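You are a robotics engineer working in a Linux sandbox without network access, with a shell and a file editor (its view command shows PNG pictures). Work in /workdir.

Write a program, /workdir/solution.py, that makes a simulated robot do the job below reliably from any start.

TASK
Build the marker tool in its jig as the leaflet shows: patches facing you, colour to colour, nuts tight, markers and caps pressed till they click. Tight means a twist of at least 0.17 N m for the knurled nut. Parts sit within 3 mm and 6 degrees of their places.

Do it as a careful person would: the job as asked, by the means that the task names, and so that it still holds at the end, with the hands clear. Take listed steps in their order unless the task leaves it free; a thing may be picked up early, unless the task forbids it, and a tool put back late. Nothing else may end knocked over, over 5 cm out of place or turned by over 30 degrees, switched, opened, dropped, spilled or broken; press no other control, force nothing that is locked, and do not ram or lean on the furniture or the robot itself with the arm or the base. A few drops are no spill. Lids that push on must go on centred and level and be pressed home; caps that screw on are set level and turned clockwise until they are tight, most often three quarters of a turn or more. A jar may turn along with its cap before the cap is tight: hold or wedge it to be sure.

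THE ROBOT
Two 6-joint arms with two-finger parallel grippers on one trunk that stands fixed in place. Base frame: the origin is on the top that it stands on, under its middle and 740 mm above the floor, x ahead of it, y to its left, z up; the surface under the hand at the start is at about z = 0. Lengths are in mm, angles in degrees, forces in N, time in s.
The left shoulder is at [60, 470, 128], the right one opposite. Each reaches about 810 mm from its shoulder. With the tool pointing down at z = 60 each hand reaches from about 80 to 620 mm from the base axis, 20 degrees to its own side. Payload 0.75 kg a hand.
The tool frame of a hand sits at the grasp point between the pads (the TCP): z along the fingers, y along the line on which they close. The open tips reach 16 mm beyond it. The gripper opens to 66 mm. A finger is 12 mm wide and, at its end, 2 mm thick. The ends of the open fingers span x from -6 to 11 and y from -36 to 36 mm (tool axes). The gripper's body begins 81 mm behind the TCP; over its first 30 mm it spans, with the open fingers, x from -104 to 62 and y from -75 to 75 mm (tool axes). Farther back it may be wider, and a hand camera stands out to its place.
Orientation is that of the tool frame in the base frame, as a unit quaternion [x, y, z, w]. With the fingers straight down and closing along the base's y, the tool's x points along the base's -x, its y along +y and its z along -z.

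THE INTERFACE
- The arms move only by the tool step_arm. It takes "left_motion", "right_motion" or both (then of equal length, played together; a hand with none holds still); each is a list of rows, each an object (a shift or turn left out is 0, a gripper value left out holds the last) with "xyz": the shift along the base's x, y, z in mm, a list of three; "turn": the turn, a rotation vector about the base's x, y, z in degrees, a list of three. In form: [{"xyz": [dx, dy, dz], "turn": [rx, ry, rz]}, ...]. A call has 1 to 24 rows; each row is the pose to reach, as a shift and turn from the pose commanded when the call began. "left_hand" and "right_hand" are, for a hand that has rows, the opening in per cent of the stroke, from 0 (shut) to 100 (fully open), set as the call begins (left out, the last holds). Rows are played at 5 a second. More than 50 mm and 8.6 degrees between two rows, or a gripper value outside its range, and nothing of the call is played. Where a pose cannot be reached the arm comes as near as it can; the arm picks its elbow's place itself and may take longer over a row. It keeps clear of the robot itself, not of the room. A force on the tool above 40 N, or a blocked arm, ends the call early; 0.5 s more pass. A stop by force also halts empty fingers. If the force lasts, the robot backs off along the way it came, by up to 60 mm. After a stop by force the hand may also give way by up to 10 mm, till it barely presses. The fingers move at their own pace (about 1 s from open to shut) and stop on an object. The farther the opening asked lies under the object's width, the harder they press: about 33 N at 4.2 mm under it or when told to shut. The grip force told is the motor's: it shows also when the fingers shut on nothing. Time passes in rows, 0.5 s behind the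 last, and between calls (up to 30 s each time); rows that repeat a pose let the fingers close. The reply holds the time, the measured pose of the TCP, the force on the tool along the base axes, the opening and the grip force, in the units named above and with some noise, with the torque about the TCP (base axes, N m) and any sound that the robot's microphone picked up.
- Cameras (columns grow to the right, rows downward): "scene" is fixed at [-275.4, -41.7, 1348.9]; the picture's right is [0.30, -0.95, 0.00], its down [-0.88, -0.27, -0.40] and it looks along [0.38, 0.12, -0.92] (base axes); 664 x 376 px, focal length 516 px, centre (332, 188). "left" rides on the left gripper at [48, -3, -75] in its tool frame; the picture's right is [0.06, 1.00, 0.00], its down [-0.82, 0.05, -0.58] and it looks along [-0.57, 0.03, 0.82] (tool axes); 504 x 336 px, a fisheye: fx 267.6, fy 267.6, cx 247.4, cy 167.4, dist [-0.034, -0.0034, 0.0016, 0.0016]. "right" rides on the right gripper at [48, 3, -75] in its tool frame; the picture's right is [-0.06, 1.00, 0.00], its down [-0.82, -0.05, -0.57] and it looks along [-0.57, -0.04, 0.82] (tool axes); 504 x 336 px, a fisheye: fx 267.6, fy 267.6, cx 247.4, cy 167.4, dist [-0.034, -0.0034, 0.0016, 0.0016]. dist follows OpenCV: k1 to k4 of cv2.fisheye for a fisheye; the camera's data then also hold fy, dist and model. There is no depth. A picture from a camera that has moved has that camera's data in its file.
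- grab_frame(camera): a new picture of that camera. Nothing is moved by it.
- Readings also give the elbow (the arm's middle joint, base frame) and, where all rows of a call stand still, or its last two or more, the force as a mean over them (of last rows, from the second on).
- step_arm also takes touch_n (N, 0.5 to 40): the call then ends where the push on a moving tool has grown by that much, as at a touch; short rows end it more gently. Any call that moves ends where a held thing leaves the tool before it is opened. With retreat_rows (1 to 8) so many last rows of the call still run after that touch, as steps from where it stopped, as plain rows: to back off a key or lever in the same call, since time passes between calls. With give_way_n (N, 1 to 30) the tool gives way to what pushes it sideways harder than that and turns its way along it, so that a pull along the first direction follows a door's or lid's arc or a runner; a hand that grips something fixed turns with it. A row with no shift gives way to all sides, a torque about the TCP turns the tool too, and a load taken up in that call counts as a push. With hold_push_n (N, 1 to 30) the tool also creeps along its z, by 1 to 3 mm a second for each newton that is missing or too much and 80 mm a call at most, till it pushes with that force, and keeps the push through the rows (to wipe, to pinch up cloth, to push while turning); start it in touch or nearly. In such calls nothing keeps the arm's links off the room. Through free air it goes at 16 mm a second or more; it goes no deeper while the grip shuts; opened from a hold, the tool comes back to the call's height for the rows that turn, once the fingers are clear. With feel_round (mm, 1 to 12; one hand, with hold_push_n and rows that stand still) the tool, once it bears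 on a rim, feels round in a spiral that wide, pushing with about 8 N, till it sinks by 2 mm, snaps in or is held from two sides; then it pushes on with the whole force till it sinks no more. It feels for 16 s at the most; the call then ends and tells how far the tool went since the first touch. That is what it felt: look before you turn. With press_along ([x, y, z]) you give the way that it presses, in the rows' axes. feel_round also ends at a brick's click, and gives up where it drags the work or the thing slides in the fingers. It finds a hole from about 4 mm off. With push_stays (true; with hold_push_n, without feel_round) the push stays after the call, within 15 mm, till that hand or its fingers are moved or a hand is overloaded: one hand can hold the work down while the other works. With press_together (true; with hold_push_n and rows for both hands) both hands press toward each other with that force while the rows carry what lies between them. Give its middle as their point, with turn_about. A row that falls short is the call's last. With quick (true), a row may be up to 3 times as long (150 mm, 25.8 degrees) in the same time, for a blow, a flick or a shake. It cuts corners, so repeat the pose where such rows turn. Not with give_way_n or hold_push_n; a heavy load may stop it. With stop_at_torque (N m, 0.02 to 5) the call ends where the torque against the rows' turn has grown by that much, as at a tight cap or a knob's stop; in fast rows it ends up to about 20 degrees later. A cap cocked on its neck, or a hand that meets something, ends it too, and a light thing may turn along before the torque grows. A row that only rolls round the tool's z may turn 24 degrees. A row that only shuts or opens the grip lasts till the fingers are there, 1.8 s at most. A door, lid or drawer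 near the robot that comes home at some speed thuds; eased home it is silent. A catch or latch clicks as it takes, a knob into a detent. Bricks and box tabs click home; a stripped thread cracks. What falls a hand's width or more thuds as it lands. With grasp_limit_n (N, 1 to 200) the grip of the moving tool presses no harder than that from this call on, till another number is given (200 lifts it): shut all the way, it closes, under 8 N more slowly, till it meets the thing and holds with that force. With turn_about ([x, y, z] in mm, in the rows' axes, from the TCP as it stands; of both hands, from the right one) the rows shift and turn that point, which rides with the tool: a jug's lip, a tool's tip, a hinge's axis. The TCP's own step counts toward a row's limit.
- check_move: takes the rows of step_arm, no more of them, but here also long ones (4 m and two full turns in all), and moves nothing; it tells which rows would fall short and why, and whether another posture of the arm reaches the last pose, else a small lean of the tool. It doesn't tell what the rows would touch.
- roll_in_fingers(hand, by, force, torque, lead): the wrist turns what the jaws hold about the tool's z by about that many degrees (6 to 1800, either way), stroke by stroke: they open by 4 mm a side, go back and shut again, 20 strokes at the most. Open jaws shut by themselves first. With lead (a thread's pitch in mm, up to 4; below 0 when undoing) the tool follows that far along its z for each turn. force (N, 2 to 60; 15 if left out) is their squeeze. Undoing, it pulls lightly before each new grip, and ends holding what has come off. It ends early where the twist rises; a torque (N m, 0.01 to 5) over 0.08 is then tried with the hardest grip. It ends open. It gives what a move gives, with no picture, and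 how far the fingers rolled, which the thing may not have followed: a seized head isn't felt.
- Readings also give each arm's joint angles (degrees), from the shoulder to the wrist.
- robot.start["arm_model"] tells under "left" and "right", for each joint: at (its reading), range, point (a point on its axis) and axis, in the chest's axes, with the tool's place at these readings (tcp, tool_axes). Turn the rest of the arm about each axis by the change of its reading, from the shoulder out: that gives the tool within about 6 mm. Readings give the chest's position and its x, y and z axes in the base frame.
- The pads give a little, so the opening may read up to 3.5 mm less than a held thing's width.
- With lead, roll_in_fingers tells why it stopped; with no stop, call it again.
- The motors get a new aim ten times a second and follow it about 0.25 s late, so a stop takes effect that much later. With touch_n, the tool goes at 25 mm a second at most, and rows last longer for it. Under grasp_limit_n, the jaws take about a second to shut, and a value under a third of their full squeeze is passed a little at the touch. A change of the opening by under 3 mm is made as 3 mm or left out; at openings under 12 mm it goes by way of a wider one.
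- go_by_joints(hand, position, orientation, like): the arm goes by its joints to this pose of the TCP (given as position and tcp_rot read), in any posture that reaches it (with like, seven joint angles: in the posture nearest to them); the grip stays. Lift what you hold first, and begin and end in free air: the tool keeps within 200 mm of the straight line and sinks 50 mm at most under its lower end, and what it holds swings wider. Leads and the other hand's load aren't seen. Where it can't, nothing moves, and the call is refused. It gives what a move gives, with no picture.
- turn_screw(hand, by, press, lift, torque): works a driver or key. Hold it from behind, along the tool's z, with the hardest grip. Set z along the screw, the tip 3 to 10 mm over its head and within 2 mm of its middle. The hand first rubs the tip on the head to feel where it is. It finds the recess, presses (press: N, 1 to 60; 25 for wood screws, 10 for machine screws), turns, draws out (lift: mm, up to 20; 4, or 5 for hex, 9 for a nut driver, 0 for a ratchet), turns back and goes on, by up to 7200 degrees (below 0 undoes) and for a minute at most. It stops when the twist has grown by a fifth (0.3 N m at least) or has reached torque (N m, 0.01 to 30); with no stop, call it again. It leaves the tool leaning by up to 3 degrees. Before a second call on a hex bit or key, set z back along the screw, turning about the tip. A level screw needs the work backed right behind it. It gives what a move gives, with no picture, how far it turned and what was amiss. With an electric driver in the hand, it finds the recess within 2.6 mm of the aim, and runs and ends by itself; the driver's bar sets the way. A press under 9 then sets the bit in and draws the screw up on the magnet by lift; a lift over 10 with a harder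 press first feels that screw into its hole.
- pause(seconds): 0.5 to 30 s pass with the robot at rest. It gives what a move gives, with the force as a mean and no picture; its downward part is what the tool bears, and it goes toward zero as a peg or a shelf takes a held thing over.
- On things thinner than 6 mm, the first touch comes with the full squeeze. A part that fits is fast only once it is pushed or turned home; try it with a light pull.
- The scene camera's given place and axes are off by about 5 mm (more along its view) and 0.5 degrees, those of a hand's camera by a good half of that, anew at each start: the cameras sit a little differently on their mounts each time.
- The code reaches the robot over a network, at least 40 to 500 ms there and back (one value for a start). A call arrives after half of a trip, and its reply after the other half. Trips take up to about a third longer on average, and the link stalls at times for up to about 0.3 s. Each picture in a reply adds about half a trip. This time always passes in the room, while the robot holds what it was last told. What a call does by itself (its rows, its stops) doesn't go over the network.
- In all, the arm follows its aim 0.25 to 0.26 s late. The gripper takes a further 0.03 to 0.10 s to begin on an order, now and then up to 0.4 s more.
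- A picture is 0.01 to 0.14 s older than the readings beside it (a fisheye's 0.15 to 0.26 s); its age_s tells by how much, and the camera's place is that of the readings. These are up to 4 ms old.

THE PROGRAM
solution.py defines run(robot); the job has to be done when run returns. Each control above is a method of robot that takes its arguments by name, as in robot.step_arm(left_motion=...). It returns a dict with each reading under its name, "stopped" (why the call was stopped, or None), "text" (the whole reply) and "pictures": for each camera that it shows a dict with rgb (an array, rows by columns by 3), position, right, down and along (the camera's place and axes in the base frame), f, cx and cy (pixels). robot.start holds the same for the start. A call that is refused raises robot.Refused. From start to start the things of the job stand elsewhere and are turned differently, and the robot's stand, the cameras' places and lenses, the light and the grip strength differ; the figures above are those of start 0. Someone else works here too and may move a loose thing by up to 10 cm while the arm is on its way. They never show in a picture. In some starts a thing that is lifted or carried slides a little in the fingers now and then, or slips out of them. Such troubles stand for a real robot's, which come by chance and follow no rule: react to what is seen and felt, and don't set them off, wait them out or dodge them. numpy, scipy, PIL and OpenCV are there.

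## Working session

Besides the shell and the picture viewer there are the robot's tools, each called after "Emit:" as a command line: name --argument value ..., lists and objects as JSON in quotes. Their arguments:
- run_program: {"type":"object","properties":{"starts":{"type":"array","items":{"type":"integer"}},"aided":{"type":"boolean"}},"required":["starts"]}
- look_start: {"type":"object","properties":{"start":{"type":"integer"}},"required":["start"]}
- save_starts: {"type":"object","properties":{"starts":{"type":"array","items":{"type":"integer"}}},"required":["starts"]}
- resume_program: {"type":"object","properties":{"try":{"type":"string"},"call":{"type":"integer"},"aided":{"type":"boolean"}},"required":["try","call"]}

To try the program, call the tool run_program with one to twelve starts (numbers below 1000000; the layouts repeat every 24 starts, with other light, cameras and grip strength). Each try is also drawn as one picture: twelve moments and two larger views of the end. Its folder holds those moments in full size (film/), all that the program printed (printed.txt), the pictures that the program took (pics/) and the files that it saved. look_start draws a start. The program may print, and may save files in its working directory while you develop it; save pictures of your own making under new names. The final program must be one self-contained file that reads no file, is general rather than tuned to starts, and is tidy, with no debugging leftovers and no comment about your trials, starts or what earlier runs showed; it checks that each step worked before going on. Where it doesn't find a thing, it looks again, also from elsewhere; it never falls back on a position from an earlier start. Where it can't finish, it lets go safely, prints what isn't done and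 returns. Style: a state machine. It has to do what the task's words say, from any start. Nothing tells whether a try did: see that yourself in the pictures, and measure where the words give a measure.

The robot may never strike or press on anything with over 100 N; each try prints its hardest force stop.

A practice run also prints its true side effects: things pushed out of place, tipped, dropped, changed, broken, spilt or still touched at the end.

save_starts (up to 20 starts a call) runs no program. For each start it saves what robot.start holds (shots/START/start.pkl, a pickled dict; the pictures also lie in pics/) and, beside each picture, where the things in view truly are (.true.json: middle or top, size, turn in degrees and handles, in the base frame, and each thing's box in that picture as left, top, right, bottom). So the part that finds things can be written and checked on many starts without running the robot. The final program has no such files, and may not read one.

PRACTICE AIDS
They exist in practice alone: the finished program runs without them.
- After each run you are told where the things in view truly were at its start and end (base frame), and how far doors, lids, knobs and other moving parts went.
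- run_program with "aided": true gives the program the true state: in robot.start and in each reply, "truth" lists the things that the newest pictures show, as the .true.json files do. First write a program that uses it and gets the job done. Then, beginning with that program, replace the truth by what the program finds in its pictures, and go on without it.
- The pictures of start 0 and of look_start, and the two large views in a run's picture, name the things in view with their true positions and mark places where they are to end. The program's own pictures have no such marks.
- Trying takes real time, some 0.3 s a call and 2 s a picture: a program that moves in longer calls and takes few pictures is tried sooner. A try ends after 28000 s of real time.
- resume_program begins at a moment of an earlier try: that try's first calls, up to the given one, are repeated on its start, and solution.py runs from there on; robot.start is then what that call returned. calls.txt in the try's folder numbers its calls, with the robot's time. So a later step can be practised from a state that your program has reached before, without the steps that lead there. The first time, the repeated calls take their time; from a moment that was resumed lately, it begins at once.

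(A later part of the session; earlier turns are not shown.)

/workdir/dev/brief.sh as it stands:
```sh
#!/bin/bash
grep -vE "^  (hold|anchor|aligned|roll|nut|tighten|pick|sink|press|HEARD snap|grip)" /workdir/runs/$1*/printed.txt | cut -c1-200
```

Emit:
run_program --starts '[212,215,196,192]'

```text
start 212: the program ran to its end; ended at 2306 s after 1468 calls; force stops 0; side effects: none; picture: runs/062_start212/film.png
truly, at the start (base frame, mm): tool housing middle [330.0, 143.0, 49.0], turned -2.0 degrees; retaining plate middle [278.0, 410.0, 21.0], turned -92.0 degrees; coil spring middle [175.0, 538.0, 15.0], turned 35.0 degrees; orange plunger middle [63.0, 311.0, 25.0], turned 77.0 degrees; coil spring middle [235.0, 550.0, 15.0], turned 13.0 degrees; purple plunger middle [406.0, 472.0, 25.0], turned -58.0 degrees; coil spring middle [129.0, 183.0, 15.0], turned -171.0 degrees; teal plunger middle [372.0, 355.0, 25.0], turned -150.0 degrees; orange marker middle [341.0, -78.0, 69.0], turned 90.0 degrees; orange marker cap middle [77.0, -12.0, 8.0], turned -79.0 degrees; purple marker middle [340.0, -130.0, 69.0], turned 90.0 degrees; purple marker cap middle [401.0, 242.0, 8.0], turned -90.0 degrees; teal marker middle [341.0, -26.0, 69.0], turned 90.0 degrees; teal marker cap middle [135.0, 8.0, 8.0], turned 20.0 degrees; knurled nut middle [212.0, -45.0, 8.0], turned 133.0 degrees; knurled nut middle [402.0, -121.0, 8.0], turned 143.0 degrees
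truly, at the end (base frame, mm): tool housing middle [210.0, 165.0, 66.0], turned -92.0 degrees; retaining plate middle [223.0, 166.0, 99.0], turned -92.0 degrees; orange plunger middle [219.0, 196.0, 86.0], turned -132.0 degrees; purple plunger middle [218.0, 166.0, 86.0], turned -144.0 degrees; teal plunger middle [217.0, 135.0, 86.0], turned 131.0 degrees; orange marker middle [341.0, -78.0, 69.0], turned 90.0 degrees; orange marker cap middle [77.0, -12.0, 8.0], turned -79.0 degrees; purple marker middle [340.0, -130.0, 69.0], turned 90.0 degrees; purple marker cap middle [401.0, 242.0, 8.0], turned -90.0 degrees; teal marker middle [341.0, -26.0, 69.0], turned 90.0 degrees; teal marker cap middle [135.0, 8.0, 8.0], turned 20.0 degrees; knurled nut middle [212.0, -45.0, 8.0], turned 133.0 degrees; knurled nut middle [230.0, 231.0, 112.0], turned -127.0 degrees; contour slice middle [275.0, -360.0, 31.0], turned -91.0 degrees; contour slice middle [385.0, -360.0, 43.0], turned -89.0 degrees; peg board middle [247.0, 411.0, 10.0], turned -92.0 degrees
0.32 -0.13  0.99  0.26  0.43  0.04] 0.57 22.6
  hold [-1.7  -0.03  3.72  0.18  0.01  0.03] 0.55 22.6
  sink -0.3 [-0.26 -0.68  0.04 -0.15  0.12 -0.37] [0.4 3.8 4. ]
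[1185 t=1659] nut
nut left  cost 4.1 lean 0 43.2 43.2
  pick nut [-0.88 -1.27  0.21 -0.36 -0.23  0.12] 0.77
  pick nut [ 0.    0.12  0.31 -0.45 -0.37  0.18] 0.84
  grip 22.8 [-0.2  -0.17 -0.1  -0.12 -0.56  0.21]
  hold [-0.    0.27 -0.89  0.6   0.19  0.01] 0.64 22.8
  hold [ 0.04  0.45 -0.87  0.07  0.2   0.  ] 0.57 22.8
  anchor [-0.03  0.01  0.33] 0.66
  anchor goal [ 1.   -0.45  1.8 ] 4.87
  hold [-0.09  0.19 -1.23  0.78 -0.5  -0.  ] 0.57 22.8
  anchor [ 0.02 -0.06  0.49] 0.66
  anchor goal [ 0.98 -0.35  2.2 ] 5.07
  aligned [ 0.2   0.14 -0.37] [0.07 0.93 0.2 ]
  enter 4 [ 0.32 -0.65  5.18  0.21  1.11  0.4 ] [-0.2 -0.1  5.7]
  nudge 1.22 [-0.18 -2.04  4.88] [-3.43 11.42 -2.18]
  nut [  -0.21   -0.98    5.92    0.58    0.07 -129.96] 0.71 [-2.29  2.34 18.99]
  roll -159 [ 0.2 -4.   0.9] [0.21 0.2  0.1 ] 
  nut [ 0.11 -0.82  4.85  0.52  0.23 -0.  ] 0.66 [ 0.18  0.94 23.18]
  roll -160 [-1.1 -1.6  3.1] [0.26 0.24 0.06] 
  nut [ 0.29 -0.64  3.75  0.51 -0.26 -0.  ] 0.66 [-0.62 -0.44 23.91]
  roll -159 [-0.4  0.8 -0.4] [-0.04  0.15  0.07] 
  nut [ 0.26 -0.52  3.    1.03 -0.36 -0.  ] 0.62 [-1.37 -1.09 22.56]
  roll -159 [ 0.6 -1.1  0.4] [-0.22  0.1   0.06] 
  nut [-0.07 -0.44  1.63  1.43  0.31 -0.  ] 0.64 [-0.48  0.19 23.45]
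  roll -159 [ 1.7 -5.3  2.9] [0.12 0.3  0.12] 
  nut [-0.17 -0.69  1.22  0.89  0.3  -0.  ] 0.64 [-0.32 -0.13 23.05]
  roll -159 [ 0.9 -2.1  1.8] [0.12 0.21 0.06] 
  nut [ 0.2  -0.54  0.12  0.82 -0.3  -0.  ] 0.62 [-1.94  0.35 23.7 ]
  roll -77 [-0.2  2.8  0. ] [-0.2   0.02  0.02] stopped in row 13 (left hand): the held thing left the tool; the comma
  nut [ 0.41 -1.01  0.55  0.75 -0.23 -0.  ] 0.68 [ 8.76  8.67 23.09]
  tighten [ 0.08  0.2   0.01  0.12  0.16 -0.03 -0.01  0.04  0.02  0.03  0.06  0.1   0.05  0.05 -0.05  0.01  0.  ] 0.11
  nut [ 0.02 -0.5  -3.03  0.51  0.85 -0.  ] 0.14 [-4.51  3.37 28.59]
trouble: the nut is not on its stud
  check [-0.39 -0.18 -1.87  0.01 -0.08 -0.  ] 0.19
  check [-0.93  0.91 -0.29 -0.07  0.03  0.  ] 0.2
trouble: the nut is not in its place
[1298 t=1840] nut
trouble: the nut was not found
[1348 t=1960] nut
trouble: the nut was not found
[1388 t=2068] nut
trouble: the nut was not found
[1426 t=2173] nut
trouble: the nut was not found
not done: nut, nut, teal marker, purple marker, orange marker, teal cap, purple cap, orange cap
real 1483 s cpu 286 s

start 215: the program ran to its end; ended at 1226 s after 744 calls; force stops 0; side effects: none; picture: runs/062_start215/film.png
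truly, at the start (base frame, mm): tool housing middle [315.0, 189.0, 49.0], turned 98.0 degrees; retaining plate middle [348.0, 437.0, 21.0], turned -78.0 degrees; coil spring middle [300.0, 450.0, 23.0], turned 116.0 degrees; orange plunger middle [419.0, 299.0, 25.0], turned -145.0 degrees; coil spring middle [53.0, 257.0, 15.0], turned -93.0 degrees; purple plunger middle [53.0, 313.0, 25.0], turned 80.0 degrees; coil spring middle [427.0, 102.0, 15.0], turned 131.0 degrees; teal plunger middle [374.0, 69.0, 25.0], turned -21.0 degrees; orange marker middle [377.0, -75.0, 69.0], turned 100.0 degrees; orange marker cap middle [170.0, 18.0, 8.0], turned -68.0 degrees; purple marker middle [385.0, -126.0, 69.0], turned 100.0 degrees; purple marker cap middle [307.0, 48.0, 8.0], turned -60.0 degrees; teal marker middle [368.0, -23.0, 69.0], turned 100.0 degrees; teal marker cap middle [398.0, 232.0, 8.0], turned 21.0 degrees; knurled nut middle [54.0, -174.0, 8.0], turned -16.0 degrees; knurled nut middle [67.0, 199.0, 8.0], turned 40.0 degrees
truly, at the end (base frame, mm): tool housing middle [220.0, 165.0, 59.0], turned -90.0 degrees; retaining plate middle [220.0, 164.0, 95.0], turned -90.0 degrees; orange plunger middle [220.0, 195.0, 81.0], turned 170.0 degrees; purple plunger middle [220.0, 165.0, 81.0], turned -127.0 degrees; teal plunger middle [220.0, 134.0, 81.0], turned -160.0 degrees; orange marker middle [220.0, 195.0, 127.0], turned 60.0 degrees; orange marker cap middle [220.0, 195.0, 175.0], turned 72.0 degrees; purple marker middle [220.0, 165.0, 127.0], turned 1.0 degrees; purple marker cap middle [220.0, 165.0, 175.0], turned 90.0 degrees; teal marker middle [220.0, 134.0, 127.0], turned 90.0 degrees; teal marker cap middle [220.0, 134.0, 175.0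], turned 157.0 degrees; knurled nut middle [220.0, 231.0, 108.0], turned -132.0 degrees; knurled nut middle [220.0, 99.0, 108.0], turned 12.0 degrees; peg board middle [318.0, 431.0, 10.0], turned -78.0 degrees; contour slice middle [275.0, -360.0, 31.0], turned -91.0 degrees; contour slice middle [385.0, -360.0, 43.0], turned -89.0 degrees
.37  0.35 -0.02 -0.33 -0.09] 0.55 14.3
  sink -0.3 [ 0.32  0.03  1.07 -0.16 -0.11  0.03] [ 1.7 -0.2  6.1]
[681 t=1133] orange cap
  inspect orange cap 2 0.98 0.26297115477226335
orange cap left  cost 12.5 lean 55 35.2 35.2
  pick orange cap [ 0.1   0.28  0.48 -0.05 -0.    0.02] 0.95
  pick orange cap [-0.   -0.13 -0.04 -0.24 -0.    0.01] 0.99
  grip 14.3 [ 0.    0.42 -0.18  0.17 -0.09 -0.06]
  hold [-0.48  0.63 -0.07 -0.24 -0.51  0.34] 0.76 14.3
  hold [-0.57  0.7   0.36 -0.31 -0.63  0.45] 0.65 14.3
  anchor [0.02 0.97 2.38] 0.63
  anchor goal [ 0.84 -0.51 -0.  ] 4.2
  hold [-0.51  0.82  0.22 -0.4  -0.66  0.59] 0.63 14.3
  anchor [ 0.07 -0.07  2.82] 0.5
  anchor goal [ 1.27  0.04 -0.13] 4.2
  aligned [ 0.26 -0.16 -0.24] [0.26 0.36 0.45]
  enter 13 [ 0.48 -3.5  20.16 -0.45  1.48  1.06] [-4.5  3.2  8.5]
trouble: the orange cap does not go in
  hold [-0.57  0.75  0.28 -0.38 -0.72  0.55] 0.66 14.3
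  anchor [0.  2.5 3.3] 0.57
  anchor goal [ 2.17 -1.25 -0.  ] 3.88
  hold [-0.25  0.85 -0.04 -0.39 -0.52  0.57] 0.62 14.3
  anchor [0.03 1.15 3.86] 0.61
  anchor goal [ 2.46 -0.37 -0.24] 4.22
  aligned [-0.3  -0.31  0.02] [ 0.65 -0.1  -0.32]
  enter 13 [-0.21 -4.08 20.06 -0.11  1.11  0.03] [-6.5  4.1  8.5]
trouble: the orange cap does not go in
  hold [-0.57  0.75  0.26 -0.37 -0.72  0.54] 0.65 14.3
  anchor [-0.    0.78  2.05] 0.6
  anchor goal [ 1.18  0.47 -0.  ] 4.36
  hold [-0.45  0.84  0.16 -0.39 -0.61  0.58] 0.62 14.3
  anchor [ 0.1  -0.35  2.57] 0.48
  anchor goal [ 1.68  1.02 -0.16] 4.36
  aligned [-0.17  0.11  0.41] [ 0.3   0.08 -0.81]
  enter 13 [ 0.39 -3.72 19.97 -0.41  1.2  -0.44] [-3.4  0.5 10.6]
trouble: the orange cap does not go in
  hold [-0.56  0.8   0.24 -0.41 -0.67  0.61] 0.65 14.3
  anchor [0.01 0.6  1.63] 0.6
  anchor goal [ 0.01 -1.18 -0.  ] 4.18
  hold [-0.45  0.84  0.16 -0.43 -0.58  0.64] 0.6 14.3
  anchor [ 0.04 -0.5   2.87] 0.48
  anchor goal [ 0.26 -0.51 -0.17] 4.27
  aligned [ 0.12 -0.06 -0.52] [0.43 0.21 0.08]
  enter 13 [ 1.58 -0.68 13.82  0.98  1.12  0.09] [-0.2  1.2  3.7]
  sink 8 [ 0.08  0.41  8.08 -0.02  0.01  0.15] [ 9.2 -3.2  0.3]
  sink 4 [-0.3   0.43  4.5   0.04  0.14  0.04] [1.  1.5 3.4]
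  sink -1 [-0.62 -0.47  1.02 -0.55  0.03 -0.24] [ 1.2 -0.8  6.9]
  press 10 [ 0.04 -1.86  0.42 -0.62  0.7   0.66] [ 0.18  1.35 14.7 ] None
  HEARD snap
  press 16 [-0.03 -2.29 -0.5  -0.68  0.72  0.48] [ 0.47  0.78 17.56] None
  check [ 0.21  1.07 -0.27 -0.19  0.09 -0.  ] 0.66
[743 t=1221] orange cap
the marker tool is built
real 875 s cpu 118 s

start 196: the program ran to its end; ended at 1597 s after 1074 calls; force stops 0; side effects: none; picture: runs/062_start196/film.png
truly, at the start (base frame, mm): tool housing middle [109.0, 228.0, 49.0], turned 86.0 degrees; retaining plate middle [305.0, 416.0, 21.0], turned -101.0 degrees; coil spring middle [396.0, 266.0, 15.0], turned 88.0 degrees; orange plunger middle [178.0, 40.0, 25.0], turned 145.0 degrees; coil spring middle [258.0, 173.0, 25.0], turned -133.0 degrees; purple plunger middle [347.0, 94.0, 25.0], turned 100.0 degrees; coil spring middle [40.0, 265.0, 15.0], turned 154.0 degrees; teal plunger middle [398.0, 179.0, 25.0], turned -136.0 degrees; orange marker middle [253.0, -139.0, 69.0], turned 85.0 degrees; orange marker cap middle [369.0, -83.0, 8.0], turned 59.0 degrees; purple marker middle [249.0, -191.0, 69.0], turned 85.0 degrees; purple marker cap middle [301.0, -153.0, 8.0], turned -28.0 degrees; teal marker middle [258.0, -88.0, 69.0], turned 85.0 degrees; teal marker cap middle [506.0, -104.0, 8.0], turned -175.0 degrees; knurled nut middle [293.0, 257.0, 8.0], turned 59.0 degrees; knurled nut middle [108.0, 17.0, 8.0], turned 75.0 degrees
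truly, at the end (base frame, mm): tool housing middle [220.0, 165.0, 59.0], turned -90.0 degrees; retaining plate middle [219.0, 164.0, 95.0], turned 90.0 degrees; orange plunger middle [220.0, 195.0, 81.0], turned 150.0 degrees; purple plunger middle [219.0, 164.0, 81.0], turned 59.0 degrees; teal plunger middle [219.0, 135.0, 81.0], turned 165.0 degrees; orange marker middle [220.0, 195.0, 127.0], turned 32.0 degrees; orange marker cap middle [220.0, 195.0, 175.0], turned 48.0 degrees; purple marker middle [219.0, 164.0, 127.0], turned 2.0 degrees; purple marker cap middle [219.0, 164.0, 175.0], turned 91.0 degrees; teal marker middle [219.0, 135.0, 127.0], turned 91.0 degrees; teal marker cap middle [219.0, 135.0, 175.0], turned 0.0 degrees; knurled nut middle [220.0, 231.0, 108.0], turned -43.0 degrees; knurled nut middle [220.0, 99.0, 108.0], turned -33.0 degrees; contour slice middle [275.0, -360.0, 31.0], turned -91.0 degrees; peg board middle [275.0, 422.0, 10.0], turned -101.0 degrees; contour slice middle [385.0, -360.0, 43.0], turned -89.0 degrees
 14.4 [ 0.69  0.56 -0.05 -0.16  0.17 -0.26]
  hold [ 0.6  -0.   -0.91 -0.08  0.87  0.45] 0.75 14.4
  hold [ 0.52 -0.1  -0.77 -0.07  0.82  0.4 ] 0.76 14.4
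  sink -0.3 [ 0.03  0.29  1.07  0.01  0.02 -0.27] [1.6 1.9 7.2]
[1001 t=1480] purple cap
  inspect purple cap 1 0.49 0.0
purple cap left  cost 16.6 lean 65 35.2 27.2
  pick purple cap [ 2.35  3.57  1.26  0.31  0.36 -5.28] 1.04
  pick purple cap [-0.04 -0.01  0.14  0.03  0.04 -0.12] 1.07
  grip 14.0 [-0.1   0.01 -0.7  -0.11  0.12  0.09]
  hold [-0.72  0.71 -0.6  -0.08  0.31  0.16] 0.75 14.0
  hold [-0.56  0.55 -0.43 -0.01  0.12  0.01] 0.67 14.0
  anchor [0.01 1.95 2.19] 0.59
  anchor goal [ 0.65 -1.86 -0.  ] 3.82
  hold [-0.62  0.58 -0.4  -0.04  0.23  0.08] 0.7 14.0
  anchor [0.11 2.04 2.05] 0.61
  anchor goal [ 0.52 -1.99 -0.  ] 3.93
  aligned [-0.12 -0.08  0.42] [ 0.35  0.26 -0.14]
  enter 13 [ 0.51 -0.31 12.36  1.14  1.29 -0.33] [-3.9  2.2  1.4]
  sink 8 [ 0.19  0.15  7.23 -0.    0.07 -0.16] [ 8.9 -7.8 -1.4]
  sink 4 [-0.28  1.07  2.71  0.16 -0.01 -0.12] [ 0.6 -0.3  3.5]
  sink -1 [-0.54  0.44  0.55 -0.08  0.21 -0.26] [ 1.5 -0.5  7.3]
  HEARD snap
  press 10 [-1.54 -1.34 -0.8  -0.59  1.    0.11] [-0.12  1.17 14.38] None
  check [ 0.94 -1.78 -0.18  0.19  0.08  0.  ] 0.73
[1032 t=1524] purple cap
  inspect orange cap 2 0.91 -0.05635249481337572
orange cap left  cost 14.4 lean 55 35.2 35.2
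  pick orange cap [-1.06 -0.53  0.46  0.71 -0.43  0.26] 1.01
  pick orange cap [-0.07 -0.03 -0.09 -0.15  0.09  0.  ] 1.08
  grip 14.0 [ 0.18 -1.07 -0.9   0.33  0.4   0.03]
  hold [-1.28  0.87 -0.2  -0.27 -0.4   0.39] 0.78 14.0
  hold [-1.3   1.03 -0.05 -0.42 -0.35  0.62] 0.67 14.0
  anchor [-0.04  2.08  2.42] 0.6
  anchor goal [ 1.9  -0.83 -0.  ] 3.92
  hold [-0.69  1.05 -0.73 -0.43 -0.1   0.62] 0.6 14.0
  anchor [0.   1.1  1.43] 0.6
  anchor goal [ 1.59 -1.63  0.61] 4.11
  aligned [ 0.17  0.06 -0.25] [-0.15  0.58 -0.23]
  enter 13 [ 0.71 -0.85 13.43  0.31  1.82 -0.33] [-1.7 -1.3  1.9]
  sink 8 [-0.34  0.94  8.57  0.02  0.03  0.09] [ 9.6 -3.5  0.4]
  sink 4 [-0.67  0.69  4.57  0.06  0.17  0.02] [0.6 0.3 5.1]
  sink -1 [ 0.05 -0.3  -0.33 -0.1   0.26  0.08] [1.  1.3 4.7]
  press 10 [-0.25 -1.   -0.47 -0.39  0.57  0.14] [ 0.75  0.73 11.72] None
  press 16 [-1.   -1.67 -0.72 -0.62  0.98  0.42] [ 1.05 -0.18 16.55] None
  HEARD snap
  press 22 [-0.99 -1.15 -2.04 -0.43  0.97  0.49] [-2.07  1.94 18.07] None
  check [ 1.77 -0.26 -0.36 -0.07  0.23  0.  ] 0.61
[1073 t=1592] orange cap
the marker tool is built
real 1100 s cpu 159 s

start 192: the program ran to its end; ended at 2008 s after 990 calls; force stops 0; side effects: none; picture: runs/062_start192/film.png
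truly, at the start (base frame, mm): tool housing middle [371.0, 185.0, 49.0], turned -38.0 degrees; retaining plate middle [347.0, 407.0, 21.0], turned -103.0 degrees; coil spring middle [459.0, 439.0, 15.0], turned 84.0 degrees; orange plunger middle [114.0, 226.0, 25.0], turned -125.0 degrees; coil spring middle [138.0, 169.0, 15.0], turned 105.0 degrees; purple plunger middle [80.0, 184.0, 25.0], turned 4.0 degrees; coil spring middle [437.0, 308.0, 15.0], turned 117.0 degrees; teal plunger middle [196.0, 422.0, 25.0], turned -100.0 degrees; orange marker middle [393.0, -56.0, 69.0], turned 83.0 degrees; orange marker cap middle [153.0, 15.0, 8.0], turned 56.0 degrees; purple marker middle [386.0, -107.0, 69.0], turned 83.0 degrees; purple marker cap middle [212.0, 181.0, 18.0], turned -14.0 degrees; teal marker middle [399.0, -4.0, 69.0], turned 83.0 degrees; teal marker cap middle [62.0, -86.0, 8.0], turned -103.0 degrees; knurled nut middle [238.0, -160.0, 8.0], turned -166.0 degrees; knurled nut middle [366.0, -189.0, 8.0], turned -94.0 degrees
truly, at the end (base frame, mm): tool housing middle [220.0, 165.0, 59.0], turned -90.0 degrees; retaining plate middle [221.0, 164.0, 95.0], turned 90.0 degrees; orange plunger middle [220.0, 195.0, 81.0], turned -130.0 degrees; purple plunger middle [220.0, 164.0, 81.0], turned 34.0 degrees; teal plunger middle [220.0, 135.0, 81.0], turned -172.0 degrees; orange marker middle [393.0, -56.0, 69.0], turned 83.0 degrees; orange marker cap middle [153.0, 15.0, 8.0], turned 56.0 degrees; purple marker middle [386.0, -107.0, 69.0], turned 83.0 degrees; purple marker cap middle [321.0, 103.0, 8.0], turned -179.0 degrees; teal marker middle [399.0, -4.0, 69.0], turned 83.0 degrees; teal marker cap middle [62.0, -86.0, 8.0],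 turned -103.0 degrees; knurled nut middle [220.0, 99.0, 108.0], turned -157.0 degrees; knurled nut middle [220.0, 231.0, 108.0], turned 0.0 degrees; peg board middle [317.0, 413.0, 10.0], turned -103.0 degrees; contour slice middle [275.0, -360.0, 31.0], turned -91.0 degrees; contour slice middle [385.0, -360.0, 43.0], turned -89.0 degrees
.68 -1.48 27.49]
  roll -160 [-0.1 -2.8  1.5] [-0.02  0.06  0.04] 
  nut [-0.73  0.45 -4.39 -0.86 -1.84 -0.  ] 0.29 [ 0.61 -0.76 27.76]
  roll -160 [-1.9  0.4  0.1] [-0.12 -0.07 -0.01] 
trouble: the nut does not get tight
  check [ 0.14 -1.08 -1.87  0.12  0.01  0.  ] 0.43
  check [ 0.36 -1.17 -2.66 -0.08  0.19  0.  ] 0.42
trouble: the nut is not seated
[891 t=1783] nut
nut left  cost 4.8 lean 0 43.2 43.2
  pick nut [ 1.68 -0.58  0.2  -0.19 -0.    0.02] 0.66
  pick nut [-0.21  0.16  0.26 -0.19 -0.07  0.03] 0.65
  grip 21.1 [ 0.04 -0.12  0.45  0.07  0.13 -0.3 ]
  nut [ 2.62 -1.2  -2.64  0.68 -0.74 -0.  ] 0.5 [-0.13 -2.59 22.86]
  roll -159 [ 1.6 -4.3  1. ] [0.   0.01 0.03] 
  nut [-1.69 -0.14 -5.9  -0.98 -0.84  0.  ] 0.31 [ 2.27 -0.23 27.11]
  roll -160 [ 0.4 -2.6  0.4] [-0.23 -0.05  0.02] 
  nut [-1.59 -0.24 -5.54 -1.1  -1.13  0.  ] 0.3 [ 0.87 -0.42 27.18]
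  roll -160 [ 1.2 -4.1  0. ] [-0.05 -0.04  0.  ] 
  nut [-1.4   0.04 -5.75 -1.07 -0.6   0.  ] 0.36 [ 1.7  -0.14 26.51]
  roll -160 [-0.6  2.9  0.7] [-0.23 -0.1  -0.02] 
  nut [-1.41  0.04 -5.67 -0.71 -0.69  0.  ] 0.41 [ 2.15  0.29 26.92]
  roll -160 [-0.4 -2.1 -0.1] [-0.28 -0.01  0.03] 
  nut [-1.24  0.27 -5.02 -0.11 -1.07  0.  ] 0.26 [ 1.01 -0.25 26.24]
  roll -159 [-0.6 -0.9 -1.1] [-0.04  0.06  0.02] 
  nut [-2.06  0.11 -5.53 -0.04 -0.9   0.  ] 0.27 [ 1.15 -0.57 28.58]
  roll -160 [ 0.3 -3.   0.5] [-0.04  0.03  0.05] 
  nut [-1.1   0.06 -4.62 -0.82 -0.78  0.  ] 0.28 [ 0.37  0.27 25.95]
  roll -160 [ 0.7 -2.2 -1.1] [-0.28  0.    0.  ] 
  nut [-2.59 -0.03 -6.62 -0.83 -0.57 -0.  ] 0.34 [ 1.03 -0.56 27.64]
  roll -160 [ 2.  -5.2  1.5] [0.2  0.11 0.04] 
  nut [-1.47  0.15 -4.73 -0.19 -1.53  0.01] 0.25 [ 0.93 -0.4  27.51]
  roll -159 [0.  0.9 0.2] [-0.27 -0.08  0.01] 
  nut [-0.98 -1.26 -3.78 -0.63 -0.52 -0.  ] 0.46 [-0.37  1.64 25.93]
  roll -160 [ 1.4 -1.4  0.7] [0.01 0.01 0.01] 
  nut [-2.14  0.36 -4.95 -0.23 -0.95  0.01] 0.22 [ 1.24 -1.55 27.21]
  roll -159 [-0.1 -0.5  0.4] [-0.22 -0.15 -0.01] 
  nut [-2.11 -0.5  -6.01 -0.68 -0.49  0.  ] 0.43 [ 1.53 -0.47 27.56]
  roll -160 [-1.2  2.4 -2.3] [-0.21 -0.16 -0.03] 
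  nut [-1.49 -0.82 -4.87 -0.39 -0.16 -0.  ] 0.47 [ 1.49  0.96 25.86]
  roll -160 [ 0.8 -1.2  1. ] [-0.04  0.03  0.03] 
trouble: the nut does not get tight
  check [ 0.12 -1.25 -2.87  0.05  0.1   0.  ] 0.54
  check [ 0.18 -1.16 -2.75  0.11  0.33  0.  ] 0.48
trouble: the nut is not seated
not done: nut, teal marker, purple marker, orange marker, teal cap, purple cap, orange cap
real 1237 s cpu 132 s
```

```bash
cd /workdir; bash dev/brief.sh 062_start212 | head -90; echo; grep -n "" runs/062_start192/printed.txt | sed -n '/nut/,$p' | head -120 | cut -c1-170
```

```text
843 671 [20 15 32 36 22 19 17 21 47 37 19 27 77 54 18 17 40 43 51 59] [0.1  0.06 0.07 0.02 0.02 0.02]
1130 928 [33 24 40 47 33 34 33 30 67 55 33 40 85 74 30 24 57 51 64 74] [0.13 0.08 0.14 0.02 0.03 0.04]
[]
[45 t=65] housing
housing left  cost 3.5 lean 0 54 54
  enter 3 [ 1.02  1.43  4.5   1.28 -0.38  0.3 ] [-1.7  5.8  1.8]
  check [ 0.28  1.14  1.31  0.19 -0.3  -0.09] 0.62
[73 t=139] housing
  inspect spring [128. 185.  15.] False 2 0.73
spring left  cost 5.0 lean 0 40.4 40.4
  enter 8.5 [ 0.57  0.44 10.34  0.85  0.71  0.15] [ 0.1 -0.9  4.9]
  glints False
[110 t=199] spring
  inspect spring [233. 554.  15.] False 2 0.68
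spring left  cost 7.2 lean 12 40.4 40.4
  enter 8.5 [-0.08 -0.12 10.81  1.06 -0.05 -0.17] [-1.6  4.1  4.5]
trouble: the spring does not go in
[148 t=260] spring
  inspect spring [232.42 553.4   15.  ] False 2 0.66
spring left  cost 7.1 lean 12 40.4 40.4
  enter 8.5 [-0.36  0.01 12.5   1.06 -0.63 -0.11] [-3.   5.9 10.5]
trouble: the spring does not go in
[184 t=315] spring
  inspect spring [232.37 551.89  15.  ] False 2 0.65
spring left  cost 6.8 lean 12 40.4 40.4
  enter 8.5 [-0.44  1.15 12.27  0.92  0.67  0.04] [-1.4  3.3  4.7]
trouble: the spring does not go in
[218 t=367] spring
  inspect spring [230.63 552.66  15.  ] False 2 0.68
spring left  cost 6.9 lean 12 40.4 40.4
  enter 8.5 [ 0.46 -0.78 13.74  0.67  0.43  0.15] [-4.4  8.8  8.3]
trouble: the spring does not go in
[256 t=424] spring
  inspect spring [230.37 552.58  15.  ] False 2 0.64
spring left  cost 6.9 lean 12 40.4 40.4
  enter 8.5 [-0.01  0.22  8.19  0.78  0.71  0.14] [-0.4  4.   1. ]
  glints False
[291 t=477] spring
  inspect spring [172. 541.  15.] False 1 0.7
spring left aside cost 20.4 lean 50 27.4 40.4
[312 t=523] spring
  inspect spring [361.36 123.58  15.  ] False 2 0.75
spring left  cost 4.6 lean 0 40.4 40.4
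  enter 8.5 [-0.65  0.28  9.47  1.56  0.74  0.03] [-3.4  6.5 -1.7]
trouble: the spring does not go in
[352 t=577] spring
  inspect spring [364.74 124.11  15.  ] False 2 0.73
spring left  cost 4.6 lean 0 40.4 40.4
  enter 8.5 [-0.83  0.53 12.93  1.49  0.37 -0.07] [-2.   7.2  6.7]
trouble: the spring does not go in
[391 t=629] spring
  inspect spring [363.35 123.41  15.  ] False 2 0.73
spring left  cost 4.6 lean 0 40.4 40.4
  enter 8.5 [ 0.55 -0.75 13.77 -0.17  0.26  0.17] [-2.3  1.7 10.6]
trouble: the spring does not go in
[424 t=675] spring
  inspect spring [361.99 124.73  15.  ] False 2 0.73
spring left  cost 4.6 lean 0 40.4 40.4
  enter 8.5 [ 0.17 -0.04 13.02  0.36  0.39 -0.06] [-3.6  5.2  7.7]
trouble: the spring does not go in
[458 t=721] spring
  inspect spring [363.09 125.53  15.  ] False 2 0.72
spring left  cost 4.6 lean 0 40.4 40.4
  enter 8.5 [ 0.64 -0.44 13.19  0.31  0.31 -0.44] [-3.6  6.4  6.8]
trouble: the spring does not go in
[495 t=772] spring
  inspect spring [364.08 127.94  15.  ] False 2 0.72
spring left  cost 4.6 lean 0 40.4 40.4
  enter 8.5 [ 0.87 -1.63 13.02  0.43  0.28 -0.19] [-2.6  4.7  8.9]
trouble: the spring does not go in
[528 t=817] spring
  inspect spring [365.63 127.72  15.  ] False 2 0.73
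spring left  cost 4.6 lean 0 40.4 40.4
  enter 8.5 [-0.06  0.3  13.44  0.76  0.39  0.01] [-1.   4.2  8.5]
trouble: the spring does not go in
[567 t=868] spring
  inspect spring [365.9  128.16  15.  ] False 2 0.72
spring left  cost 4.6 lean 0 40.4 40.4
  enter 8.5 [-0.12 -1.11 12.83 -0.23 -0.06 -0.21] [-2.2  4.7  6.7]
trouble: the spring does not go in
[600 t=914] spring
  inspect spring [363.56 129.46  15.  ] False 2 0.72
spring left  cost 4.6 lean 0 40.4 40.4
  enter 8.5 [ 0.1   0.84 12.68  0.83  0.38 -0.21] [-1.8  4.4  7.3]
trouble: the spring does not go in
[630 t=957] spring
  inspect spring [363.35 132.14  15.  ] False 2 0.72
spring left  cost 4.6 lean 0 40.4 40.4
  enter 8.5 [-0.07  0.75 13.02  0.84  0.64  0.07] [-2.7  6.6  8.4]
trouble: the spring does not go in

188:nut right aside cost 5.1 lean 10 43.2 43.2
189:  pick nut [ 0.43 -0.81  0.01 -0.08 -0.02  0.  ] 0.77
190:  pick nut [-0.13  0.1  -0.28 -0.07  0.07 -0.  ] 0.69
191:  grip 21.3 [-0.79 -0.29  0.05  0.24 -0.01  0.32]
192:  hold [ 1.15 -0.22  0.08 -0.43  0.09  0.07] 0.66 21.3
193:  hold [ 0.84 -0.39  0.61 -0.07  0.12  0.01] 0.58 21.3
194:  sink -0.3 [ 0.89  0.16 -0.19 -0.03 -0.04  0.06] [ -3.4 -11.3   1.3]
195:[368 t=677] nut
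196:nut left  cost 4.1 lean 0 43.2 43.2
197:  pick nut [ 1.24 -2.18  0.01 -0.06  0.02 -0.01] 0.77
198:  pick nut [ 0.06  0.04  0.17 -0.09 -0.09  0.01] 0.83
199:  grip 21.3 [ 1.1  -0.78  0.86  0.18  0.47 -0.05]
200:  hold [-0.08  0.77 -0.14  0.14  0.7   0.01] 0.76 21.3
201:  hold [0.06 0.76 0.02 0.26 1.32 0.02] 0.73 21.3
202:  anchor [-0.01 -0.    0.09] 0.84
203:  anchor goal [ 1.01 -1.32  0.77] 4.17
204:  hold [ 0.04  0.42 -0.42  1.06  0.86  0.03] 0.67 21.3
205:  anchor [-0.19 -0.03  0.07] 0.84
206:  anchor goal [ 1.03 -1.42  0.86] 4.17
207:  aligned [-0.99 -0.61  0.57] [0.63 1.18 0.24]
208:  enter 4 [-0.23  0.04  6.75  1.12  1.15  0.28] [-4.4  8.5  6.1]
209:  nudge 0.37 [ 0.05 -1.4   6.22] [-8.3  15.26  1.94]
210:  nut [  -1.2    -0.91    7.07    0.96   -0.5  -124.59] 0.68 [-0.4   1.88 21.54]
211:  roll -160 [ 0.7 -3.4  1.5] [0.39 0.08 0.04] 
212:  nut [-1.07 -0.34  6.55 -0.39 -1.12 -0.  ] 0.68 [ 1.71  0.36 20.3 ]
213:  roll -160 [ 0.8 -1.4 -0.4] [0.28 0.01 0.01] 
214:  nut [-1.51 -0.21  5.17  0.16 -0.84 -0.  ] 0.7 [ 1.25 -0.   22.74]
215:  roll -160 [ 1.  -3.4  0.1] [0.32 0.13 0.01] 
216:  nut [-1.1   0.18  4.07  0.57 -0.8  -0.  ] 0.7 [ 1.23 -0.1  24.62]
217:  roll -160 [ 0.  -3.2  0.4] [0.33 0.1  0.03] 
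218:  nut [-0.9  -0.3   3.85 -0.14 -1.01 -0.  ] 0.68 [ 1.8   0.1  22.76]
219:  roll -160 [ 1.2 -2.8  0.2] [0.33 0.21 0.06] 
220:  nut [-0.89 -0.41  2.61  0.22 -0.91 -0.  ] 0.68 [ 1.86  1.46 22.75]
221:  roll -160 [-1.9 -0.9  0.4] [0.33 0.03 0.03] 
222:  nut [-1.47 -0.45  2.04 -0.35 -1.14 -0.  ] 0.66 [ 2.73  0.42 21.99]
223:  roll -21 [-1.4  1.7  0.9] [ 0.02 -0.01 -0.02] stopped in row 11 (left hand): the torque grew by the amount asked; th
224:  nut [ 0.04  0.48  1.13  0.68 -0.54  0.  ] 0.68 [ 0.12 -0.51 25.11]
225:  tighten [ 0.21  0.17  0.2   0.13  0.04 -0.09 -0.01  0.    0.12  0.32  0.31  0.37] 0.33
226:  check [-0.91  0.25  4.76 -0.11 -0.16  0.  ] 0.57
227:  check [ 0.07 -0.32  0.49 -0.16 -0.26 -0.  ] 0.6
228:[468 t=865] nut
229:nut right aside cost 3.8 lean 0 43.2 43.2
230:  pick nut [ 0.31  0.18  0.01  0.09 -0.47  0.  ] 0.58
231:  pick nut [-0.02 -0.06  0.01 -0.06 -0.52 -0.06] 0.61
232:  grip 22.9 [-0.34  0.28 -0.11 -0.56 -0.17 -0.  ]
233:  hold [ 0.05 -0.12  0.17 -0.25  0.14 -0.01] 0.59 22.9
234:  hold [ 0.01 -0.32  0.5   0.2   0.48 -0.01] 0.5 22.9
235:  sink -0.3 [-1.33 -1.17  0.3   0.12  0.03  0.11] [-2.2 -6.9  2.5]
236:[488 t=901] nut
237:nut left  cost 4.0 lean 0 43.2 43.2
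238:  pick nut [ 1.85 -1.82  0.04 -0.11 -0.1  -0.02] 0.77
239:  pick nut [ 0.01  0.09  0.05 -0.08 -0.2  -0.04] 0.83
240:  grip 21.1 [-0.7  -0.74  0.28  0.08  0.33 -0.03]
241:  hold [ 0.14  0.73 -0.07  0.24  0.36  0.  ] 0.77 21.1
242:trouble: the left arm was stopped: stopped in row 6 (left hand): the held thing left the tool; the commanded pose is now the measured one
243:  check [-0.    0.4  -3.51 -0.02 -0.    0.  ] 0.17
244:  check [-1.3   0.67 -0.62  0.02  0.02  0.  ] 0.09
245:trouble: the nut is not in its place
246:[508 t=938] nut
247:  found nut [323.78 300.68   7.35]
248:[555 t=1061] nut
249:nut left  cost 4.7 lean 0 43.2 43.2
250:  pick nut [ 1.33  1.09 -0.01 -0.05  0.09 -0.  ] 0.74
251:  pick nut [ 0.36 -0.03  0.   -0.06  0.18 -0.01] 0.73
252:  grip 22.7 [-0.2   0.52  0.23 -0.15 -0.67  0.07]
253:  hold [-0.19  0.72  0.85 -0.01  0.9  -0.  ] 0.46 22.7
254:  hold [-0.02  0.56  0.1   0.15  0.54  0.  ] 0.49 22.7
255:  anchor [ 0.02 -0.1  -0.12] 0.91
256:  anchor goal [ 0.94 -1.26 -0.56] 4.0
257:  hold [-0.07  0.55  0.07  0.19  0.48  0.  ] 0.51 22.7
258:  anchor [-0.01  0.06 -0.16] 0.91
259:  anchor goal [ 0.99 -1.23 -0.38] 4.0
260:  aligned [-0.1   0.18 -0.41] [ 0.94 -0.34 -0.09]
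261:  enter 4 [-0.04  0.14  4.9   1.28 -0.27 -0.07] [-1.5  2.7  1.5]
262:  nudge 0.4 [-0.17 -0.16  2.31] [  3.97 -17.45  -0.67]
263:  nut [  -0.38   -1.18   -0.72   -0.43    0.41 -135.78] 0.57 [ 0.19  2.14 24.33]
264:  roll -160 [-0.9  2.9 -0.2] [-0.12 -0.15 -0.03] 
265:  nut [-0.98 -1.18 -0.9   0.06  0.17 -0.  ] 0.55 [ 1.16  0.29 24.14]
266:  roll -160 [-1.6  1.  -0.2] [-0.14 -0.09  0.  ] 
267:  nut [-0.28 -0.96 -2.47 -0.47  0.78 -0.01] 0.45 [ 1.4   0.19 24.28]
268:  roll -160 [-2.2  1.3 -0.6] [-0.08  0.05  0.02] 
269:  nut [ 0.07 -1.47 -1.16  0.02  0.92 -0.01] 0.53 [ 0.22  1.1  24.07]
270:  roll -160 [-1.4  1.7  0.2] [0.13 0.04 0.01] 
271:  nut [-0.39 -1.55 -1.74 -0.31  0.7  -0.01] 0.44 [ 1.14  0.27 23.89]
272:  roll -160 [-0.8  0.1  0. ] [-0.14 -0.12  0.02] 
273:  nut [-0.19 -1.22 -1.69 -0.26  0.71 -0.01] 0.49 [-0.44  1.91 24.94]
274:  roll -160 [-2.4  4.1 -0.8] [-0.23 -0.11 -0.02] 
275:  nut [-0.16 -1.66 -1.34 -0.    0.86 -0.01] 0.54 [ 0.86  1.86 24.68]
276:  roll -160 [ 1.4 -4.8  2. ] [0.27 0.12 0.05] 
277:  nut [ 0.22 -1.31 -1.45 -0.52  0.98 -0.02] 0.5 [ 0.54  1.   23.54]
278:  roll -160 [-1.2  2.3  0.3] [-0.07  0.    0.1 ] 
279:  nut [-0.22 -1.53 -2.11 -1.05  0.18 -0.01] 0.44 [ 1.67  0.82 25.48]
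280:  roll -160 [-1.6  1.7 -0.2] [0.09 0.05 0.04] 
281:  nut [-0.49 -1.44 -2.38 -0.89  0.82 -0.01] 0.47 [ 1.09  0.96 25.28]
282:  roll -160 [ 0.9 -3.9  1.6] [0.19 0.15 0.04] 
283:  nut [-0.53 -1.55 -2.42 -0.49  0.41 -0.01] 0.46 [ 1.34  0.86 25.44]
284:  roll -160 [-1.6  1.5  0.3] [0.   0.02 0.02] 
285:  nut [-0.48 -0.78 -3.32 -1.01 -0.07 -0.  ] 0.42 [ 0.61  1.05 25.59]
286:  roll -160 [ 2.  -3.9  1.2] [0.24 0.14 0.05] 
287:  nut [-0.32 -1.33 -2.39 -0.56 -0.06 -0.  ] 0.43 [ 0.66  0.82 25.05]
288:  roll -160 [-1.1  0.1  0.7] [0.11 0.04 0.02] 
289:  nut [-0.47 -1.68 -1.65 -0.38  1.07 -0.01] 0.48 [ 1.66  0.67 24.74]
290:  roll -159 [ 0.2  1.  -0.6] [-0.04  0.05  0.06] 
291:trouble: the nut does not get tight
292:  check [ 0.13 -0.92 -2.08  0.18 -0.02  0.  ] 0.39
293:  check [ 0.64 -1.31 -2.23  0.08  0.28  0.  ] 0.43
294:trouble: the nut is not seated
295:[678 t=1324] nut
296:nut left  cost 4.8 lean 0 43.2 43.2
297:  pick nut [ 1.29 -0.3   0.12  0.1   0.16 -0.01] 0.76
298:  pick nut [ 0.04  0.27  0.26 -0.1   0.14  0.04] 0.72
299:  grip 21.1 [ 0.69  0.16 -0.11  0.3   0.1  -0.23]
300:  nut [ 2.24 -0.66 -1.83  1.13  1.02 -0.01] 0.39 [-0.15 -4.57 22.02]
301:  roll -160 [ 2.3 -4.8  0.7] [-0.01 -0.01  0.02] 
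302:  nut [-2.5   0.45 -6.39 -1.24 -0.38 -0.01] 0.3 [ 2.51 -0.27 28.99]
303:  roll -160 [ 1.1 -4.8  1.3] [0.07 0.1  0.02] 
304:  nut [-1.85  0.69 -6.84 -0.85 -0.78 -0.  ] 0.31 [ 2.25  0.1  29.91]
305:  roll -160 [-1.2  0.   0.2] [-0.15 -0.09  0.  ] 
306:  nut [-1.21  0.63 -4.52  0.03 -2.09  0.02] 0.29 [ 1.67 -1.18 27.58]
307:  roll -160 [ 1.5 -4.9  1.5] [0.11 0.15 0.03] 
```

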